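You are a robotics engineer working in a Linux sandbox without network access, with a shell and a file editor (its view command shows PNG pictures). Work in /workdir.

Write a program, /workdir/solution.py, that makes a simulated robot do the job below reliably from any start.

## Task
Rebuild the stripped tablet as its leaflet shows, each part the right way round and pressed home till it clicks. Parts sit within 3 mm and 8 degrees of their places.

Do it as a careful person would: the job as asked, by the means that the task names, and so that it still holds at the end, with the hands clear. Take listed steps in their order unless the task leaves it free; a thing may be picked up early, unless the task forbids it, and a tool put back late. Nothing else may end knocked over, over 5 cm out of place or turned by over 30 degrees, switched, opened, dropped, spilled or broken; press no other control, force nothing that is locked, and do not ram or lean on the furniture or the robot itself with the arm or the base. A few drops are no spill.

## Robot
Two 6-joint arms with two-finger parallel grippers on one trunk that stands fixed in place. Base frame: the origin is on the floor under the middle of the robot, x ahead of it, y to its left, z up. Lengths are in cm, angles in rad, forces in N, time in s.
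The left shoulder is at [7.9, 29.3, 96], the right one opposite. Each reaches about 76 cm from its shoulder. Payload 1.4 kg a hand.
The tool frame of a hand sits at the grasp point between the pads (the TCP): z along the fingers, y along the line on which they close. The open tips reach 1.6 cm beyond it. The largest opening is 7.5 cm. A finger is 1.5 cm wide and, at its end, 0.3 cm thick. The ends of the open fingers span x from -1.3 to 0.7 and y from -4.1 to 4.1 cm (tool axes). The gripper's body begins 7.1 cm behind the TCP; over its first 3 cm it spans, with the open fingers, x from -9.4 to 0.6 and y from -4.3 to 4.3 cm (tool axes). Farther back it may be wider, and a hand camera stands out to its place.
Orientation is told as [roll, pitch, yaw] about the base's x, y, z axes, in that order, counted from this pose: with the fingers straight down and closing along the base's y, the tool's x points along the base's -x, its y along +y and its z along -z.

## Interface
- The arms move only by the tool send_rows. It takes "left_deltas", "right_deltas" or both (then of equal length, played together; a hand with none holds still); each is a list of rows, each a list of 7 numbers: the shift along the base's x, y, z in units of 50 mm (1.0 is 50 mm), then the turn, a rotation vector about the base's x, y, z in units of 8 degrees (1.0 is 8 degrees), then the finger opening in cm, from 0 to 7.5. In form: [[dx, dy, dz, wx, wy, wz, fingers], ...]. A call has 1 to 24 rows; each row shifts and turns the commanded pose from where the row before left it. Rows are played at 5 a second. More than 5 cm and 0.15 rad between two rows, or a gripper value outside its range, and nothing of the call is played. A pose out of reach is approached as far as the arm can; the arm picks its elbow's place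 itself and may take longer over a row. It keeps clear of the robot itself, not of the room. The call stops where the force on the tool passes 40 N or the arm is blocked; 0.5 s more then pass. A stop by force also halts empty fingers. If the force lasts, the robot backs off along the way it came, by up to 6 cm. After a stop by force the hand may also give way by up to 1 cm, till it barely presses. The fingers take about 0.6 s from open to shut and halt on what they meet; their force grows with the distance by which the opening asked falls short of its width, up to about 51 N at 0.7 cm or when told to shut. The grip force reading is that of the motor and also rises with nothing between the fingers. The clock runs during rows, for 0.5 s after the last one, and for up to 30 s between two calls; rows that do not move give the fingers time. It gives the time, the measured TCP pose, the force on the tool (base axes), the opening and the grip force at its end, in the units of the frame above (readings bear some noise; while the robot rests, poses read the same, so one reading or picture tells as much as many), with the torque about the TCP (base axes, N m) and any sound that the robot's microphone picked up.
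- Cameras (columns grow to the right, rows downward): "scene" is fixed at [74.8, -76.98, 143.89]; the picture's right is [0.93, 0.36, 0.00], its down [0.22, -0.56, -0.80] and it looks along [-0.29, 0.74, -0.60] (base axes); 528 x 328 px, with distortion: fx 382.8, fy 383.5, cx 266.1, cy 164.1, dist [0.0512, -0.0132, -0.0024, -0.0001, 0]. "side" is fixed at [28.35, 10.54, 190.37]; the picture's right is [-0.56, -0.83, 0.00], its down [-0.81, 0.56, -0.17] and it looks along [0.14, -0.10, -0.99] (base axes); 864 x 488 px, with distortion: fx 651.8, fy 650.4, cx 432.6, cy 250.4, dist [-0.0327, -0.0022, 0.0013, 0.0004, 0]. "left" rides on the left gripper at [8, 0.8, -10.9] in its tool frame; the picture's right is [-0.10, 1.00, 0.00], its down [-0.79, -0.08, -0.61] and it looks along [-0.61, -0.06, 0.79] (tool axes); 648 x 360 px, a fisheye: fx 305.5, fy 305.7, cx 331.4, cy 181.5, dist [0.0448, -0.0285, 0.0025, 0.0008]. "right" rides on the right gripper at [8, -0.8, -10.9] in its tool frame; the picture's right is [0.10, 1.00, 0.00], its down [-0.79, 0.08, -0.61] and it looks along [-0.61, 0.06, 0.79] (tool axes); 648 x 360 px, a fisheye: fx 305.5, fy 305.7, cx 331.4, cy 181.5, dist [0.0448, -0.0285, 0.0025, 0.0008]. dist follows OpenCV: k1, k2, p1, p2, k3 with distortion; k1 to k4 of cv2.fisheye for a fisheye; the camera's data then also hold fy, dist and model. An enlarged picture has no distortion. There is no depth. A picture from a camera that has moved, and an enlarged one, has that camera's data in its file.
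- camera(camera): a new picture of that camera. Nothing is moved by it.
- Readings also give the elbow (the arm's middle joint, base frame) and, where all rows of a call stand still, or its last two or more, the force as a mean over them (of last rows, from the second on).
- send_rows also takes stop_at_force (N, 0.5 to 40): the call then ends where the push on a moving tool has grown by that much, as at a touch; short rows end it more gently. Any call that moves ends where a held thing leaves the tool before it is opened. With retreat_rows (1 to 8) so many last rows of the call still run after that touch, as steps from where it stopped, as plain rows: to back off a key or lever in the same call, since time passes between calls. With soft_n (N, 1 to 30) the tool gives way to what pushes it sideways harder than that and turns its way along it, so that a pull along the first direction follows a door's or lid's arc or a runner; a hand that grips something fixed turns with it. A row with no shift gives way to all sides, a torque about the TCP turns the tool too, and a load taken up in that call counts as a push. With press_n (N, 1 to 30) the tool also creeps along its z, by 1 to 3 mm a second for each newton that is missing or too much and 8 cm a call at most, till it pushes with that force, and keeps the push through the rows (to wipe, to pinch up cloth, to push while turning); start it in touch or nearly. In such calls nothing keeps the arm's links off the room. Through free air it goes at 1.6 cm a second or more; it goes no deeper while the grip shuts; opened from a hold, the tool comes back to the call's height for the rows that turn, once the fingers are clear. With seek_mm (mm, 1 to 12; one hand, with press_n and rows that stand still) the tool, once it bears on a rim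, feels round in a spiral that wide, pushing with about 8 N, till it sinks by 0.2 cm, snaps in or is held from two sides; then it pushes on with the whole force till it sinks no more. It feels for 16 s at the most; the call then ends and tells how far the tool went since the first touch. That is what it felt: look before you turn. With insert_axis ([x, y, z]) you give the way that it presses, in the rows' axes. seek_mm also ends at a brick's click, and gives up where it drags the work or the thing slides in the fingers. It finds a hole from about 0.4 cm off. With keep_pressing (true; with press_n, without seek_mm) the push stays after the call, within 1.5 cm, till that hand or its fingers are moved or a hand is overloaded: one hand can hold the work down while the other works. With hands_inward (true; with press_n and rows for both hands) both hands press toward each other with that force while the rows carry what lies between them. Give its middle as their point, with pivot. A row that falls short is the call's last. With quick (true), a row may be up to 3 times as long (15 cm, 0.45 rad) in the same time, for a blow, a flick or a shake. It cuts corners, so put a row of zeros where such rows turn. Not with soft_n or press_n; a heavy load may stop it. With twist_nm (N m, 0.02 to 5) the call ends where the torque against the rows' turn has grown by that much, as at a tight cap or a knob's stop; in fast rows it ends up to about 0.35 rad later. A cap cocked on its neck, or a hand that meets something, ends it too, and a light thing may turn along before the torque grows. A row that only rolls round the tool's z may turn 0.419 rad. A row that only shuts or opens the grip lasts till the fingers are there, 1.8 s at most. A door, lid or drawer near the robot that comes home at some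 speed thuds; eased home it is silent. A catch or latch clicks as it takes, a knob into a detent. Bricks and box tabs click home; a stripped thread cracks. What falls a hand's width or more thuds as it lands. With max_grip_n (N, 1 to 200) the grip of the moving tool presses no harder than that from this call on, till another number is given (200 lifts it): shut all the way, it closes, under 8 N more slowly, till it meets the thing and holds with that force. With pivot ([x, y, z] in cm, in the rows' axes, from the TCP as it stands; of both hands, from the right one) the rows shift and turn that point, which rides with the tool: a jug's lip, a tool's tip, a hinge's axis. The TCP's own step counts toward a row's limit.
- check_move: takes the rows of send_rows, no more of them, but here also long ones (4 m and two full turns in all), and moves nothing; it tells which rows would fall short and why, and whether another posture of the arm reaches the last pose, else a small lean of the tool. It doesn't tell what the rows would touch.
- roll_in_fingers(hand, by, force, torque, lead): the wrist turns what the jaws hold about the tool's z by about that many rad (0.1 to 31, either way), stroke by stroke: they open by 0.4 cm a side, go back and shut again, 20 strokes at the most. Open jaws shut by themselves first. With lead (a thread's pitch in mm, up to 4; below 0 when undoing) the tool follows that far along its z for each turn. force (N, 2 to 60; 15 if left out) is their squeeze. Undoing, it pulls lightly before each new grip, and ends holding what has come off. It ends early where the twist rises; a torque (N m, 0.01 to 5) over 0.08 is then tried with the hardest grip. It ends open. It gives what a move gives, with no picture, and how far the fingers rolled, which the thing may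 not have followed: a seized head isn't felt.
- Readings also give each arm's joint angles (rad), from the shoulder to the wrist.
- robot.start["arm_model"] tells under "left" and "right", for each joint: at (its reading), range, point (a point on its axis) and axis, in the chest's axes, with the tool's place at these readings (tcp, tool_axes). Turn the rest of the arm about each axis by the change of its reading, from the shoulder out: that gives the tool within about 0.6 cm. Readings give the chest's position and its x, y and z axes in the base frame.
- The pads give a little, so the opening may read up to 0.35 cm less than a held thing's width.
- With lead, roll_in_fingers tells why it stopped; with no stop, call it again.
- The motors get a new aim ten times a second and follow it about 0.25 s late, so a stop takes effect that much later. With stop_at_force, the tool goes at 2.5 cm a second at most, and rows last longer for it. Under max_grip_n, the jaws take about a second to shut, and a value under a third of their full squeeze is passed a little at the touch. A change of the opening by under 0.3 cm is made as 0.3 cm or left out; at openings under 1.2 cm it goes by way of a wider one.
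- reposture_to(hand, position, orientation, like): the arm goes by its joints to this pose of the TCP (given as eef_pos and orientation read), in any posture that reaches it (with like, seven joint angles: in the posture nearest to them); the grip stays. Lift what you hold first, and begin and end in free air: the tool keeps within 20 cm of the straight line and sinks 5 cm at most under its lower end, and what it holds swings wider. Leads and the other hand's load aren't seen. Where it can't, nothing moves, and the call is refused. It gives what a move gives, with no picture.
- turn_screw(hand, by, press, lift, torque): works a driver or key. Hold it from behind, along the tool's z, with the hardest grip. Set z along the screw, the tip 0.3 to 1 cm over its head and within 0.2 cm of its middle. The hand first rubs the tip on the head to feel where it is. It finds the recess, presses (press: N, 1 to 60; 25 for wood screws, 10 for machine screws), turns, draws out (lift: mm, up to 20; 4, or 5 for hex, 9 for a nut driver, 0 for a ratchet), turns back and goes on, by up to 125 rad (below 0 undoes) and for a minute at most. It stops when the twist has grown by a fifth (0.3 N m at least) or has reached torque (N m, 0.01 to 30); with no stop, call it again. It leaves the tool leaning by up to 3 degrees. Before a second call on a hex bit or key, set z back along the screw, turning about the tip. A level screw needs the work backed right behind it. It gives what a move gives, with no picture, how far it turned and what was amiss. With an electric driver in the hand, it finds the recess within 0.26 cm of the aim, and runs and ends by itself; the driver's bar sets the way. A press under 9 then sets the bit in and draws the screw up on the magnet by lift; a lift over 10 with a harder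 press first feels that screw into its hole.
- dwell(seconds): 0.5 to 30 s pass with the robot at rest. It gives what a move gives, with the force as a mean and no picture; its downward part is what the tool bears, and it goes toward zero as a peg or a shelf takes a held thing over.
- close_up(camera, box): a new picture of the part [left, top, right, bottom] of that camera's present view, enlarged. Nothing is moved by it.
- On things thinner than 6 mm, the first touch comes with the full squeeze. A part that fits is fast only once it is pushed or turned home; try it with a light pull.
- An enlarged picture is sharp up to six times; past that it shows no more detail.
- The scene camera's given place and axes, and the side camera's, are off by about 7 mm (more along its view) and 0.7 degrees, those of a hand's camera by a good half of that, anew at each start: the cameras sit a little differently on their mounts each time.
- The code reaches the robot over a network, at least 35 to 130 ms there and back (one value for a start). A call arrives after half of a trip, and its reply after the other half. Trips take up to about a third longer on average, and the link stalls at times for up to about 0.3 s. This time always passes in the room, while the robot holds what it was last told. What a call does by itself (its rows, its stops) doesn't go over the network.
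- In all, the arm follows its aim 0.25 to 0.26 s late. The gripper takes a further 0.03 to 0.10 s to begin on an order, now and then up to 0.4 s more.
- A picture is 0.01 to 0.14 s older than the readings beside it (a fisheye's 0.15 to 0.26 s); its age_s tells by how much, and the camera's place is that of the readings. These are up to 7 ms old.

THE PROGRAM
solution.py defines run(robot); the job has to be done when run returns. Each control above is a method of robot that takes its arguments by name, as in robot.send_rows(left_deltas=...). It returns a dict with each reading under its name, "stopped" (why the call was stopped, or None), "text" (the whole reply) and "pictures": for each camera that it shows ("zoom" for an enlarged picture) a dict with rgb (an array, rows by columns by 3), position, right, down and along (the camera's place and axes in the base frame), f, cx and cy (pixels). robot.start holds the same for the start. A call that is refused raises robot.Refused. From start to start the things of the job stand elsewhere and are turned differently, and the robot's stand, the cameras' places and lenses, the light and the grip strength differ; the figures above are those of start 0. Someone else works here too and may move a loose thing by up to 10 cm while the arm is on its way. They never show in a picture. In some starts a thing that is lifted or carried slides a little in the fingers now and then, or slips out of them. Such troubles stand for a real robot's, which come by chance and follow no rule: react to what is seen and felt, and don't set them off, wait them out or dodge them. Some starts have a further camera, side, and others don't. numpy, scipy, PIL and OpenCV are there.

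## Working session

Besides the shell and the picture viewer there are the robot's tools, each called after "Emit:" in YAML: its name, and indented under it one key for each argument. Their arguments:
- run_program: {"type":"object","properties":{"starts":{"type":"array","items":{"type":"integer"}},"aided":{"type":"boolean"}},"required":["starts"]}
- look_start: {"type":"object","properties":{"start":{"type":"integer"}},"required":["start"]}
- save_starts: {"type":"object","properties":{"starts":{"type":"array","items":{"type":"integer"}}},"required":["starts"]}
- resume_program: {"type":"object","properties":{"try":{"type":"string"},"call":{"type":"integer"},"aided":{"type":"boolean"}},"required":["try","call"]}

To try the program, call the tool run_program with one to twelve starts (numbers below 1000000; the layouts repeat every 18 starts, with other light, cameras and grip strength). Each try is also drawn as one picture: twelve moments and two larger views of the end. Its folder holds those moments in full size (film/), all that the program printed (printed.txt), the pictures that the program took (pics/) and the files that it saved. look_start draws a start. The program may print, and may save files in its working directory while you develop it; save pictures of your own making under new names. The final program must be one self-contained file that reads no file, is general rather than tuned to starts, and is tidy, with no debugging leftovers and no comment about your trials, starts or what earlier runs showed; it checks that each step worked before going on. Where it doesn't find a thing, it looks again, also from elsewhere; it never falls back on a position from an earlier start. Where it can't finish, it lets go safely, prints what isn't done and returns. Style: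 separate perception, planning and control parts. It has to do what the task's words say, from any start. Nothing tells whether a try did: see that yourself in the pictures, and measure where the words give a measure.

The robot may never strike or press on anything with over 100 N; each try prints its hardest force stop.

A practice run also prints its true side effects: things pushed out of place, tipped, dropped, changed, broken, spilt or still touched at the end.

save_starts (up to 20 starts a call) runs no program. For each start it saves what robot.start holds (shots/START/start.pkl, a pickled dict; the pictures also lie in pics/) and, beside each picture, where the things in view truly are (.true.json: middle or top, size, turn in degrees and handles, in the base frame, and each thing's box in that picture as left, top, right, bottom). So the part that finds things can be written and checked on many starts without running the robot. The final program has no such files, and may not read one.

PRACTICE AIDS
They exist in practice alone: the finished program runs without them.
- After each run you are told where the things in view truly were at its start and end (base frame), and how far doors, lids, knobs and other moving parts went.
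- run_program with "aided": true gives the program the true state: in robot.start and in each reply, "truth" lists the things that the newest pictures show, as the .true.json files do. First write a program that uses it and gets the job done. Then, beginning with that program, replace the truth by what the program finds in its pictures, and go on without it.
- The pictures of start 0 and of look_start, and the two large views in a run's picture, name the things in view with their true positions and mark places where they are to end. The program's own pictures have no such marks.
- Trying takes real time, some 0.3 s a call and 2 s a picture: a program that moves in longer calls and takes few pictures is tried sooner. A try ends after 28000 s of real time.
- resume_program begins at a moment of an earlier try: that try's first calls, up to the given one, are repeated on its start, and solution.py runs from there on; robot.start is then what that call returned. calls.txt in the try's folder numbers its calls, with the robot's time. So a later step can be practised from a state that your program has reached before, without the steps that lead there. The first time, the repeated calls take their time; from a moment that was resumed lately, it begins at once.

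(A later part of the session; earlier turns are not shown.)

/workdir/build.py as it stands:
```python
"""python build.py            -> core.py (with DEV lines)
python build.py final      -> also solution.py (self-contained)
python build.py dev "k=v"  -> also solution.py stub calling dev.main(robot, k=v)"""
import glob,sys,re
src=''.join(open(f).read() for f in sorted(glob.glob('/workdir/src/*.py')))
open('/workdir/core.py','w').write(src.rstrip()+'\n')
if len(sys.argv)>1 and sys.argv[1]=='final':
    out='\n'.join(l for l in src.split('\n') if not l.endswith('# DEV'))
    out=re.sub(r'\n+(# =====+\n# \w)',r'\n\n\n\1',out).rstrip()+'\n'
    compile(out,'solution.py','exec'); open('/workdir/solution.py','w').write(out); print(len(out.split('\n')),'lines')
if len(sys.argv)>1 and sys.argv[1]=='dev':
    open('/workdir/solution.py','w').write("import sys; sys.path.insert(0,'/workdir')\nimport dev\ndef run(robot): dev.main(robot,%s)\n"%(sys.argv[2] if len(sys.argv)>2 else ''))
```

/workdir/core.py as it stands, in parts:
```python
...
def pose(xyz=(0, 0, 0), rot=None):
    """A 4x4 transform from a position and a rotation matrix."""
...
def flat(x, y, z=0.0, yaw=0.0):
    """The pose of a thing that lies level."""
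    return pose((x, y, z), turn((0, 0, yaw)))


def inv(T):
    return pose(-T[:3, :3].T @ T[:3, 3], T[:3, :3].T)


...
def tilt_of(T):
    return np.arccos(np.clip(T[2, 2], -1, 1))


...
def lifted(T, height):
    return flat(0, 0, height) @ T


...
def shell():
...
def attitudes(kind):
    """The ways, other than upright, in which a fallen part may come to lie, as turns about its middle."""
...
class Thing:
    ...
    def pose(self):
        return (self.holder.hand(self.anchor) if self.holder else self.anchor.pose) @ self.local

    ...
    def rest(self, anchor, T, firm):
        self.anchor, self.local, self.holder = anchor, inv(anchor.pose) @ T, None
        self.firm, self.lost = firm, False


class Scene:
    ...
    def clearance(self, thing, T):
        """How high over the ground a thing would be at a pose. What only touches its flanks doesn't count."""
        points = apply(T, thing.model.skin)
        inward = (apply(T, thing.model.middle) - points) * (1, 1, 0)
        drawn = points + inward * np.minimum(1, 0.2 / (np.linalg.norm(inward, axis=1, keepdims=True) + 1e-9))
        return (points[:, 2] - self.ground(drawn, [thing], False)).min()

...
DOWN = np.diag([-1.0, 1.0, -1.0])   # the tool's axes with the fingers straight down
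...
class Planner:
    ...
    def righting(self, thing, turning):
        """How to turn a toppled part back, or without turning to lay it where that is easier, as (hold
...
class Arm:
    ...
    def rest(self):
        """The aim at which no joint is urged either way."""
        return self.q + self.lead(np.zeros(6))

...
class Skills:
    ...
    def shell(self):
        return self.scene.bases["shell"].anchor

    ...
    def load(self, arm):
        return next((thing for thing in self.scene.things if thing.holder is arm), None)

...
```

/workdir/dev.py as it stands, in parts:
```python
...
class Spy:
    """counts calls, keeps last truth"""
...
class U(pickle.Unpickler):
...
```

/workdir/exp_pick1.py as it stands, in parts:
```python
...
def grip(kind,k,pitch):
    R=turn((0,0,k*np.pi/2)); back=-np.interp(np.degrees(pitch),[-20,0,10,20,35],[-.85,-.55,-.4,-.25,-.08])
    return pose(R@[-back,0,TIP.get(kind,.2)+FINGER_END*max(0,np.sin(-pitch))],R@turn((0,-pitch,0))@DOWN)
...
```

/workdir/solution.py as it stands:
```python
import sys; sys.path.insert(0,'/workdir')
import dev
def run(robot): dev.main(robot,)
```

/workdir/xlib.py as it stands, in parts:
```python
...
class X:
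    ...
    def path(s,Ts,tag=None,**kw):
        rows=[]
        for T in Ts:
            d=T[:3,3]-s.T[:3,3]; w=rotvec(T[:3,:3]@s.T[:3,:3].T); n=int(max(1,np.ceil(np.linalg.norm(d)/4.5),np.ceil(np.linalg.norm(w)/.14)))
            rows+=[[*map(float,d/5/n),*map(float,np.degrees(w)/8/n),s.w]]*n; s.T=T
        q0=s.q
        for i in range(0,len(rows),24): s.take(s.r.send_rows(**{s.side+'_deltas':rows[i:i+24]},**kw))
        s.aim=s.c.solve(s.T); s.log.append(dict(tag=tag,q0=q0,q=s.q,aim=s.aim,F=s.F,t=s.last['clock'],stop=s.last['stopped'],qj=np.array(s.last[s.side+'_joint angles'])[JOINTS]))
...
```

```bash
cd /workdir; cat src/25_scene.py
```

```text
def spread(model):
    """The search's pixels per cm and step of yaw that suit a model's size."""
    density = np.clip(12 / np.sqrt(model.radius), 2.0, 12.0)
    return density, 2.2 / (model.radius * density)


def misfit(model, A, B):
    """How far a model's corners lie from each other at two poses, along B's x or y at the most."""
    return np.abs(apply(inv(B) @ A, model.corners) - model.corners)[:, :2].max()


def alike(kind, T, reference):
    """Of the poses in which a part looks as at T, the one that is turned least from a reference."""
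    period = SYMMETRY.get(kind, 2 * np.pi)
    return T @ flat(0, 0, 0, period * np.round(yaw_of(inv(T) @ reference) / period))


def telling(picture, kind):
    """What a part is fitted to. The heat sink's fins would match one another, so only its outline counts."""
    return picture.stencil(COPPER) if kind == "heat sink" else picture


def attitudes(kind):
    """The ways, other than upright, in which a fallen part may come to lie, as turns about its middle."""
    model, turns = MODELS[kind], [(0, np.pi, 0)]
    for angle in np.arange(0, SYMMETRY.get(kind, 2 * np.pi) - 0.001, np.pi / 2):
        axis = np.array([np.cos(angle), np.sin(angle), 0])
        if np.abs(axis[1::-1]) @ model.size[:2] < 3.7:
            turns += [axis * np.radians(degrees) for degrees in (45, 90, 140)]
    return [pose(rot=turn(spin)) @ pose(-model.middle) for spin in turns]


class Thing:
    """A model at a pose in an anchor's frame; while a hand holds it, in that hand's frame."""

    def __init__(self, kind, anchor, local=np.eye(4), firm=True):
        self.kind, self.model = kind, MODELS[kind]
        self.anchor, self.local, self.holder = anchor, local, None
        self.grasped = None     # its pose in the hand when it was taken, or after it last slid
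        self.width = None       # the fingers' opening when it was taken
        self.firm = firm        # it lies level at a known height
        self.fixed = False      # it has clicked home
        self.lost = False       # it has to be looked for, starting where it was
        self.shifts = 0         # how often it has been moved to make it easier to take

    @property
    def pose(self):
        return (self.holder.hand(self.anchor) if self.holder else self.anchor.pose) @ self.local

    @property
    def riding(self):
        """Whether it lies firmly on the shell or the tray that carries its anchor."""
        return self.firm and not self.holder and self.local[2, 3] > -0.1

    @property
    def toppled(self):
        return tilt_of(self.pose) > 0.6

    @property
    def top(self):
        return apply(self.pose, self.model.skin)[:, 2].max()

    def rest(self, anchor, T, firm):
        self.anchor, self.local, self.holder = anchor, inv(anchor.pose) @ T, None
        self.firm, self.lost = firm, False


class Scene:
    """Everything found so far, kept up to date from the hands' pictures."""

    def __init__(self):
        self.things, self.bases = [], {}
        self.mat = None         # the shell's pose as it was found

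    def add(self, *arguments):
        self.things.append(Thing(*arguments))
        return self.things[-1]

    def add_base(self, name, T):
        """The shell, or a tray with the parts that belong on its pedestals."""
        self.bases[name] = self.add(name, Anchor(T))
        if name == "shell":
            self.mat = T
        for kind, x, y in TRAYS.get(name, []):
            if kind != "battery":
                self.add(kind, self.bases[name].anchor, flat(x, y, PEDESTAL))

    def move_anchor(self, anchor, T, doubt):
        """The shell or a tray has been moved with what rides on it; what lies beside it stays."""
        T = levelled(T, anchor.pose[2, 3])
        for thing in self.things:
            if thing.anchor is anchor and not thing.riding and not thing.holder:
                thing.local = inv(T) @ thing.pose
        anchor.pose = T
        anchor.jolt(doubt)

    def first(self, kind):
        return next(thing for thing in self.things if thing.kind == kind)

    def nearest_anchor(self, T):
        def distance(base):
            return np.linalg.norm(np.maximum(np.abs((inv(base.pose) @ T)[:2, 3]) - base.model.size[:2] / 2, 0))
        return min(self.bases.values(), key=distance).anchor

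    def lying(self, skip=()):
        return [t for t in self.things if not t.holder and not t.lost and t not in skip]

    def off_mat(self, points, margin=0):
        return (np.abs(apply(inv(self.mat), points)[:, :2] - MAT_MIDDLE) - margin > MAT_HALF).any(1)

    def ground(self, points, skip=(), overhead=True):
        """The height of whatever is topmost at each point, with or without what juts out overhead."""
        heights = MAT_TOP - MAT_THICKNESS * self.off_mat(points)
        for thing in self.lying(skip):
            T = thing.pose
            if np.linalg.norm(points[:, :2] - T[:2, 3], axis=1).min() < thing.model.radius + 0.5:
                local = apply(inv(T), points)
                tops = points[:, 2] + thing.model.height(local) - local[:, 2]
                heights = np.maximum(heights, tops * (overhead | (local[:, 2] > -0.25) | (thing.model.level < 0)))
        return heights

    def under(self, model, T, skip=(), margin=0.0):
        """The ground's heights over a model's footprint, widened by a margin."""
        x, y = (np.linspace(-half, half, int(half / 0.2) + 3) for half in model.size[:2] / 2 + margin)
        return self.ground(apply(T, np.stack(np.broadcast_arrays(x[:, None], y, 0), -1).reshape(-1, 3)), skip)

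    def ceiling(self, points, margin):
        """The top of the tallest thing that comes within a margin of each point, as seen from above."""
        heights = np.full(len(points), MAT_TOP)
        for thing in self.lying():
            frame = inv(levelled(thing.pose))
            outline, local = apply(frame @ thing.pose, thing.model.skin)[:, :2], apply(frame, points)[:, :2]
            near = ((local > outline.min(0) - margin) & (local < outline.max(0) + margin)).all(1)
            heights[near] = np.maximum(heights[near], thing.top)
        return heights

    def clearance(self, thing, T):
        """How high over the ground a thing would be at a pose. What only touches its flanks doesn't count."""
        points = apply(T, thing.model.skin)
        inward = (apply(T, thing.model.middle) - points) * (1, 1, 0)
        drawn = points + inward * np.minimum(1, 0.2 / (np.linalg.norm(inward, axis=1, keepdims=True) + 1e-9))
        return (points[:, 2] - self.ground(drawn, [thing], False)).min()

    def unrest(self, thing, T):
        """How far a thing's middle would sink if it tipped a little from a pose."""
        middle = pose(apply(T, thing.model.middle))
        tips = [middle @ pose(rot=turn(angle * np.array([np.cos(way), np.sin(way), 0]))) @ inv(middle) @ T
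                for angle in (0.25, 0.6) for way in yaw_of(T) + np.arange(4) * np.pi / 2]
        return max(0, max(self.clearance(thing, U) for U in tips) - self.clearance(thing, T))

    def settle(self, thing, T, camera, span):
        """A pose moved along a camera's line of sight, by up to `span` in height, till the thing touches the ground."""
        rises = np.arange(-span, span, 0.1)
        gaps = np.array([self.clearance(thing, at_height(T, camera, T[2, 3] + rise)) for rise in rises])
        best = np.argmin(np.maximum(np.abs(gaps), 0.05) + 0.03 * np.abs(rises))
        return at_height(T, camera, T[2, 3] + rises[best] - np.clip(gaps[best], -0.1, 0.1))

    def balanced(self, thing, T):
        """Whether the ground bears a level thing on all sides of its middle."""
        reach = 0.12 * thing.model.size[:2]
        under = self.ground(apply(T, np.c_[rounded(0, 0, *2 * reach), np.zeros(4)]), [thing])
        return under.min() > T[2, 3] - 0.04

    # -- looking

    def bodies(self, arm, camera, skip):
        """The known things but those to skip, in the camera's frame."""
        return [(t.model, inv(arm.mount) @ t.local if t.holder is arm else inv(camera) @ t.pose)
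                for t in self.things if not t.lost and t not in skip]

    def sight(self, arm, picture, anchor, skip, reach):
        """Where a picture shows the hand to be, as (pose, covariance), by the things that ride
        on an anchor. They are searched for within `reach` if need be. None if they don't show."""
        members = [t for t in self.lying(skip) if t.anchor is anchor and t.riding]
        if not members:
            return None
        believed, doubt = arm.hand(anchor), arm.belief.doubt(arm.q, anchor)
        camera, pivot = believed @ arm.mount, flat(*believed[:3, 3])
        group = [(t.model, inv(pivot) @ t.pose) for t in members]
        held = [t for t in self.things if t.holder is arm]
        context = [(t.model, inv(arm.mount) @ t.local) for t in held]
        riders = [(m, inv(pivot) @ camera @ T) for m, T in self.bodies(arm, camera, members + held)]

        def match(guess, sigma, slack, start=None):
            return fit(picture, group, guess, sigma, context, slack, start, riders)

        def guesses():
            yield inv(camera) @ pivot
            yaws = yaw_of(anchor.pose) + np.linspace(-0.32, 0.32, 9)
            for rise in (0, 1.2, -1.2, 2.4, -2.4)[:(reach > 0) * (5 if doubt[2] > 0.4 else 1)]:
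                centre = anchor.pose[:3, 3] + (0, 0, rise)
                for _, T in search(picture, camera, [(t.model, t.local) for t in members], centre, reach, yaws, 3, count=2):
                    yield inv(camera) @ T @ inv(anchor.pose) @ pivot

        best = match(inv(camera) @ pivot, 2 * doubt, 0.1 if doubt[:3].max() < 0.15 else 0.5)
        if best.score < 0.8 and doubt[:3].max() < 0.15:
            best = max(best, match(inv(camera) @ pivot, 2 * doubt, 0.5), key=lambda r: r.score)
        if best.score < 0.75 and (best.count > 200 * best.score or doubt[0] > 0.8):
            loose = np.maximum(3 * doubt, (2, 2, 0.3, 0.015, 0.015, 0.1))
            for guess in guesses():
                result = match(guess, loose, 0.3, match(guess, loose, 1.4).pose)
                if result.score > max(0.55, best.score + 0.08) and result.count > max(250, best.count):
                    best = result
                if best.score > 0.62:
                    break
        TRACE("sight", arm, picture, [(m, best.pose @ P) for m, P in group], context + [(m, best.pose @ P) for m, P in riders], best)  # DEV
        if best.score < 0.55 or best.count < 100 or best.score * best.count < 95:
            return None
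        return pivot @ inv(best.pose) @ inv(arm.mount), 4 * best.covariance + np.diag(np.repeat([0.005, 0.0005], 3) ** 2)

    def measure(self, arm, picture, thing, expected, sigma, slack):
        """Fit a thing that is expected at a pose in its anchor's frame, or in the hand that
        holds it. The result's pose is in that same frame."""
        camera = arm.camera(thing.anchor)
        frame = inv(arm.mount) if thing.holder is arm else inv(camera) @ thing.anchor.pose
        context = self.bodies(arm, camera, [thing])
        pivot = expected if thing.holder else levelled(expected)
        result = fit(telling(picture, thing.kind), [(thing.model, inv(pivot) @ expected)], frame @ pivot, sigma, context, slack)
        T = result.pose @ inv(pivot) @ expected
        TRACE("measure " + thing.kind, arm, picture, [(thing.model, T)], context, result)  # DEV
        quality = result.score * min(1.0, result.count / 25, 4 * likeness(picture, thing.model, T))
        return result._replace(pose=alike(thing.kind, inv(frame) @ T, expected), score=quality)

    def track(self, arm, picture, thing, grounded):
        """Fit a lying thing near where it was. `grounded` tells that the picture also shows where
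        the ground is. Returns the fit's quality, its pose in the anchor's frame and whether it is firm."""
        def attempt(local, firm, height, tilt, reaches=((0.35, 0.1), (1.2, 0.3))):
            best = None
            for slack, spin in reaches:
                result = self.measure(arm, picture, thing, local, (slack, slack, height, tilt, tilt, spin), slack)
                best = result if best is None or result.score > best.score else best
                if best.score > 0.7:
                    break
            return best.score, levelled(best.pose, local[2, 3]) if firm else best.pose, firm

        if grounded and thing.firm:
            return attempt(thing.local, True, 0.03, 0.006)
        score, local, _ = attempt(thing.local, False, 0.3, 0.06)
        if not grounded or thing.kind == "cover":
            return score, local, thing.firm
        frame, camera = thing.anchor.pose, arm.camera(thing.anchor)
        resting = inv(frame) @ self.settle(thing, frame @ local, camera, 0.8)
        options = [(0, (score, local, False)), (0.06, attempt(resting, False, 0.05, 0.06, [(0.2, 0.1)]))]
        if tilt_of(local) < 0.3:
            T = self.settle(thing, frame @ levelled(local), camera, 0.8)
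            if self.balanced(thing, T):
                options.append((0.1, attempt(inv(frame) @ T, True, 0.03, 0.006, [(0.3, 0.1)])))
        return max(options, key=lambda option: option[0] + option[1][0])[1]

    def hunt(self, picture, camera, thing, centre, reach, toppled=True):
        """Where a lost thing may be within reach of a place, the likeliest first, as (quality, pose).
        If it doesn't show upright, it is looked for in the ways in which it may have toppled."""
        model, period = thing.model, SYMMETRY.get(thing.kind, 2 * np.pi)
        density, stride = spread(model)
        known = outlines(picture, [(t.model, inv(camera) @ t.pose) for t in self.lying()])
        shapes = telling(picture, thing.kind)

        def roughs(attitude, period, count):
            yaws = np.linspace(0, period, int(period / stride) + 1, endpoint=False)
            middle = np.r_[centre[:2], MAT_TOP + 0.8]
            return [(score, T @ attitude) for score, T in
                    search(picture, camera, [(model, attitude)], middle, reach, yaws, density, count, False, known)]

        def judge(rough, tilt, flips):
            guess = inv(camera) @ self.settle(thing, rough, camera, 1.6)
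            about = pose(apply(guess, model.middle), camera[:3, :3].T)
            fits = [(fit(shapes, [(model, P)], about, (1, 1, 0.2, tilt, tilt, 0.2), slack=2 / density), P)
                    for P in (inv(about) @ guess @ flat(0, 0, 0, flip) for flip in flips)]
            result, P = max(fits, key=lambda item: item[0].evidence)
            seen = result.pose @ P
            uv = picture.project(apply(seen, model.points[~model.lower])).astype(int)
            shown = picture.shows(uv)
            novelty = 1 - known[tuple(uv[shown].T[::-1])].sum() / len(uv)
            T = camera @ seen
            quality = result.score ** (1 + (facing(model, seen)[0] is not model)) * likeness(picture, model, seen) ** 0.3
            quality *= 1 - min(0.5, 2 * clutter(picture, model, seen))
            quality *= np.prod(np.minimum(1, (result.count / 40, 0.55 + novelty, 1.5 * shown.mean())))
            TRACE("hunt %s q=%.2f" % (thing.kind, quality), None, picture, [(model, seen)], [], result) if quality > 0.2 else 0  # DEV
            if any(apart(t.pose, T) < max(1.2, 0.6 * model.radius) and t.kind == thing.kind for t in self.lying()) or self.off_mat(T[None, :3, 3], 7):
                quality = 0.0
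            weight = result.evidence ** 0.3 * (1 + 0.1 * (T[:3, 2] @ thing.pose[:3, 2] > 0.85))
            if toppled and quality > 0.4:
                weight *= 1 - min(0.25, self.unrest(thing, self.settle(thing, T, camera, 0.5)))
            return quality, weight, alike(thing.kind, T, thing.pose)

        flips = (0, np.pi)[:1 + (period > 4)]
        found = [judge(T, 0.07, flips) for _, T in roughs(pose(-model.middle), period, 8)]
        if toppled and thing.kind != "cover" and all(quality < 0.8 for quality, _, _ in found):
            others = [item for attitude in attitudes(thing.kind) for item in roughs(attitude, 2 * np.pi, 3)]
            found += [judge(T, 0.2, flips) for _, T in sorted(others, key=lambda item: -item[0])[:16]]
        found.sort(key=lambda item: -item[0] * item[1])
        return [(quality, T) for quality, _, T in found if quality > 0.4]
```

```bash
cd /workdir; python build.py; ls runs/030_start40/ck; cat > t45.py <<'E'
import dev,core,pickle,time,sys
from core import *
class R:
    start={}; Refused=Exception
dev.Spy(R())
import glob,os
cks=sorted(int(os.path.basename(f)[:-4]) for f in glob.glob('runs/030_start40/ck/*.pkl'))
job,n,_=dev.U(open('runs/030_start40/ck/%d.pkl'%cks[-1],'rb')).load()
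for t in job.scene.things: t.shifts=0; t.width=None
rng=np.random.default_rng(1)
for kind in ('ribbon','modem','antenna','motor','rear camera','speaker','battery'):
  th=[t for t in job.scene.things if t.kind==kind and not t.fixed][0]; keep=(th.anchor,th.local,th.firm)
  for k in range(4):
    att=attitudes(kind); A=att[0] if k<2 or len(att)==1 else att[2+3*rng.integers(len(att)//3)]
    x,y=(rng.uniform(-8,8),rng.uniform(-4,0)) if k%2 else (rng.uniform(-25,25),-12)
    T=job.shell.pose@flat(x,y,3,rng.uniform(-3,3))@A
    th.lost=True; T=lifted(T,-job.scene.clearance(th,T)); th.rest(job.shell,T,False)
    t0=time.time(); p=job.planner.righting(th,True); t1=time.time(); q=job.planner.righting(th,False); t2=time.time()
    f=lambda p:'None' if p is None else '%s cost %.1f -> tilt %.0f hand %.0f->%.0f'%(p[0].arm.side,p[0].cost,np.degrees(tilt_of(p[1]@inv(p[0].grip.hand))),*(np.degrees(tilt_of(H@pose(rot=DOWN))) for H in (th.pose@p[0].grip.hand,p[1])))
    print(kind,T[:3,3].round(1),'tilt %.0f'%np.degrees(tilt_of(T)),'|',f(p),'%.1fs |'%(t1-t0),f(q),'%.1fs'%(t2-t1),flush=True)
  th.anchor,th.local,th.firm=keep
E
python t45.py
```

```text
152.pkl
205.pkl
272.pkl
391.pkl
478.pkl
59.pkl
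75.pkl
ribbon [35.8  6.4 75.1] tilt 180 | left cost 0.7 -> tilt 70 hand 38->72 0.7s | left cost 0.1 -> tilt 179 hand 13->12 1.0s
ribbon [47.6 12.7 75. ] tilt 180 | left cost 0.8 -> tilt 70 hand 38->72 0.5s | left cost 0.2 -> tilt 179 hand 13->12 0.9s
ribbon [35.7 -9.5 74.9] tilt 90 | None 0.2s | None 0.2s
ribbon [43.8  6.2 75.3] tilt 90 | None 0.2s | None 0.2s
modem [35.8  5.1 74.6] tilt 180 | left cost 0.8 -> tilt 66 hand 38->76 0.8s | left cost 0.1 -> tilt 176 hand 0->4 1.1s
modem [45.   2.4 74.9] tilt 180 | left cost 0.8 -> tilt 66 hand 38->76 0.7s | left cost 0.0 -> tilt 176 hand 0->4 1.0s
modem [35.6 11.9 75.3] tilt 90 | left cost 0.1 -> tilt 41 hand 13->36 0.6s | left cost 0.0 -> tilt 90 hand 0->0 0.9s
modem [46.9 10.6 76. ] tilt 90 | left cost 0.5 -> tilt 24 hand 26->40 0.6s | left cost 0.1 -> tilt 90 hand 0->0 0.9s
antenna [35.8  7.8 74.7] tilt 180 | left cost 0.8 -> tilt 110 hand 38->32 0.8s | left cost 0.2 -> tilt 176 hand 0->4 1.2s
antenna [46.7 -0.4 75.2] tilt 180 | left cost 0.8 -> tilt 110 hand 38->32 0.8s | left cost 0.2 -> tilt 175 hand 13->8 1.1s
antenna [35.9 24.3 75.6] tilt 90 | left cost 0.6 -> tilt 24 hand 26->40 0.7s | left cost 0.2 -> tilt 90 hand 0->0 1.0s
antenna [44.1  7.  76. ] tilt 90 | left cost 0.0 -> tilt 50 hand 0->40 0.6s | left cost 0.0 -> tilt 90 hand 0->0 1.0s
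motor [35.8 -6.8 74.7] tilt 180 | left cost 0.7 -> tilt 102 hand 38->40 0.7s | left cost 0.0 -> tilt 180 hand 0->0 1.0s
motor [44.   0.4 75. ] tilt 180 | left cost 0.8 -> tilt 102 hand 38->40 0.7s | left cost 0.1 -> tilt 180 hand 0->0 0.9s
motor [35.6  8.9 74.8] tilt 90 | left cost 0.1 -> tilt 54 hand 0->36 0.6s | left cost 0.1 -> tilt 90 hand 0->0 0.9s
motor [47.4  4.9 75.2] tilt 90 | left cost 0.1 -> tilt 54 hand 0->36 0.7s | left cost 0.1 -> tilt 90 hand 0->0 0.9s
rear camera [35.8 19.  74.9] tilt 180 | left cost 0.8 -> tilt 106 hand 38->36 0.7s | left cost 0.1 -> tilt 180 hand 0->0 0.9s
rear camera [45.9  6.9 75.3] tilt 180 | left cost 0.8 -> tilt 106 hand 38->36 0.6s | left cost 0.1 -> tilt 180 hand 0->0 0.9s
rear camera [36.  -8.6 75.2] tilt 90 | left cost 0.2 -> tilt 54 hand 0->36 1.1s | left cost 0.2 -> tilt 90 hand 0->0 0.9s
rear camera [44.5  2.8 75.5] tilt 90 | left cost 0.1 -> tilt 54 hand 0->36 0.7s | left cost 0.1 -> tilt 90 hand 0->0 0.9s
speaker [35.8 22.5 74.9] tilt 180 | left cost 0.8 -> tilt 102 hand 38->40 0.7s | left cost 0.1 -> tilt 176 hand 0->4 1.0s
speaker [47.3  1.3 75.3] tilt 180 | left cost 0.8 -> tilt 94 hand 38->48 0.8s | left cost 0.1 -> tilt 177 hand 13->16 1.1s
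speaker [35.9 18.  75.2] tilt 90 | left cost 0.5 -> tilt 28 hand 26->36 0.6s | left cost 0.1 -> tilt 90 hand 0->0 0.9s
speaker [46.4  4.5 75.6] tilt 90 | left cost 0.1 -> tilt 54 hand 0->36 0.5s | left cost 0.1 -> tilt 90 hand 0->0 0.9s
battery [35.8 17.9 74.8] tilt 180 | left cost 0.8 -> tilt 71 hand 33->76 0.5s | left cost 0.2 -> tilt 179 hand 13->12 0.6s
battery [47.   4.8 75.5] tilt 180 | left cost 0.7 -> tilt 70 hand 38->72 0.4s | left cost 0.1 -> tilt 179 hand 13->12 0.5s
battery [35.8 24.5 74.8] tilt 180 | left cost 0.5 -> tilt 71 hand 33->76 0.4s | left cost 0.1 -> tilt 179 hand 13->12 0.5s
battery [45.5  0.7 75.3] tilt 180 | left cost 0.9 -> tilt 70 hand 38->72 0.5s | left cost 0.3 -> tilt 179 hand 13->12 0.6s
```

```bash
cd /workdir; python build.py dev "noside={46:True,51:True}"; cat sm.py
```

```text
"""sm.py RUN...: one line per part: seconds, legs, landings, presses, last force, setbacks"""
import sys,re,glob
for pat in sys.argv[1:]:
  for d in sorted(glob.glob(f'/workdir/runs/{pat}*')):
    try: L=open(d+'/log.txt').read().split('\n')
    except FileNotFoundError: continue
    out=[];cur=None;t0=0
    for l in L:
        m=re.match(r'\s*(\d+)\s+([\d.]+)\s+(.*)',l)
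        if not m: continue
        n,t,x=int(m[1]),float(m[2]),m[3]
        if '== fit' in x or '== clear' in x or cur is None:
            cur=dict(name='survey' if cur is None else 'clear' if 'clear' in x else re.search(r'== fit (.*?) pics',x)[1],n=n,t=t if cur else 0,legs=0,land=0,press=0,f=0,sb=[],done=False); out.append(cur)
        cur['t1']=t
        cur['legs']+=x.startswith('route'); cur['land']+=x.startswith('landed')
        if x.startswith('pushed'):
            f=int(x.split()[1]); cur['press']+=f<=cur['f'] or not cur['f']; cur['f']=f; cur['lag']=x.split()[3]
        if x.startswith('SETBACK'): cur['sb'].append(re.sub(r'stopped in row \d+ \(\w+ hand\): |the |; .*|\(.*','',x[8:])[:28])
        if x.startswith('SLID'): cur['sb'].append('slid')
        if x.startswith('JUMP'): cur['sb'].append('J')
        if x.startswith('HEARD') and 'snap' not in x: cur['sb'].append(x[13:25].upper())
        cur['done']|=x.startswith('DONE')
    print(d.split('/')[-1],'; '.join('%s@%d %ds%s%s%s f%d%s'%(''.join(w[:4] for w in c['name'].split()),c['n'],c['t1']-c['t'],' L%d'%c['legs']*(c['legs']>1),' l%d'%c['land']*(c['land']>c['legs']+1),' P%d'%c['press']*(c['press']>1),c['f'],' ['+','.join('%s%s'%(s,'*%d'%c['sb'].count(s)*(c['sb'].count(s)>1)) for s in dict.fromkeys(c['sb']))+']' if c['sb'] else '') for c in out if c['t1']>c['t'] or c['legs']).replace(' f0',''))
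```

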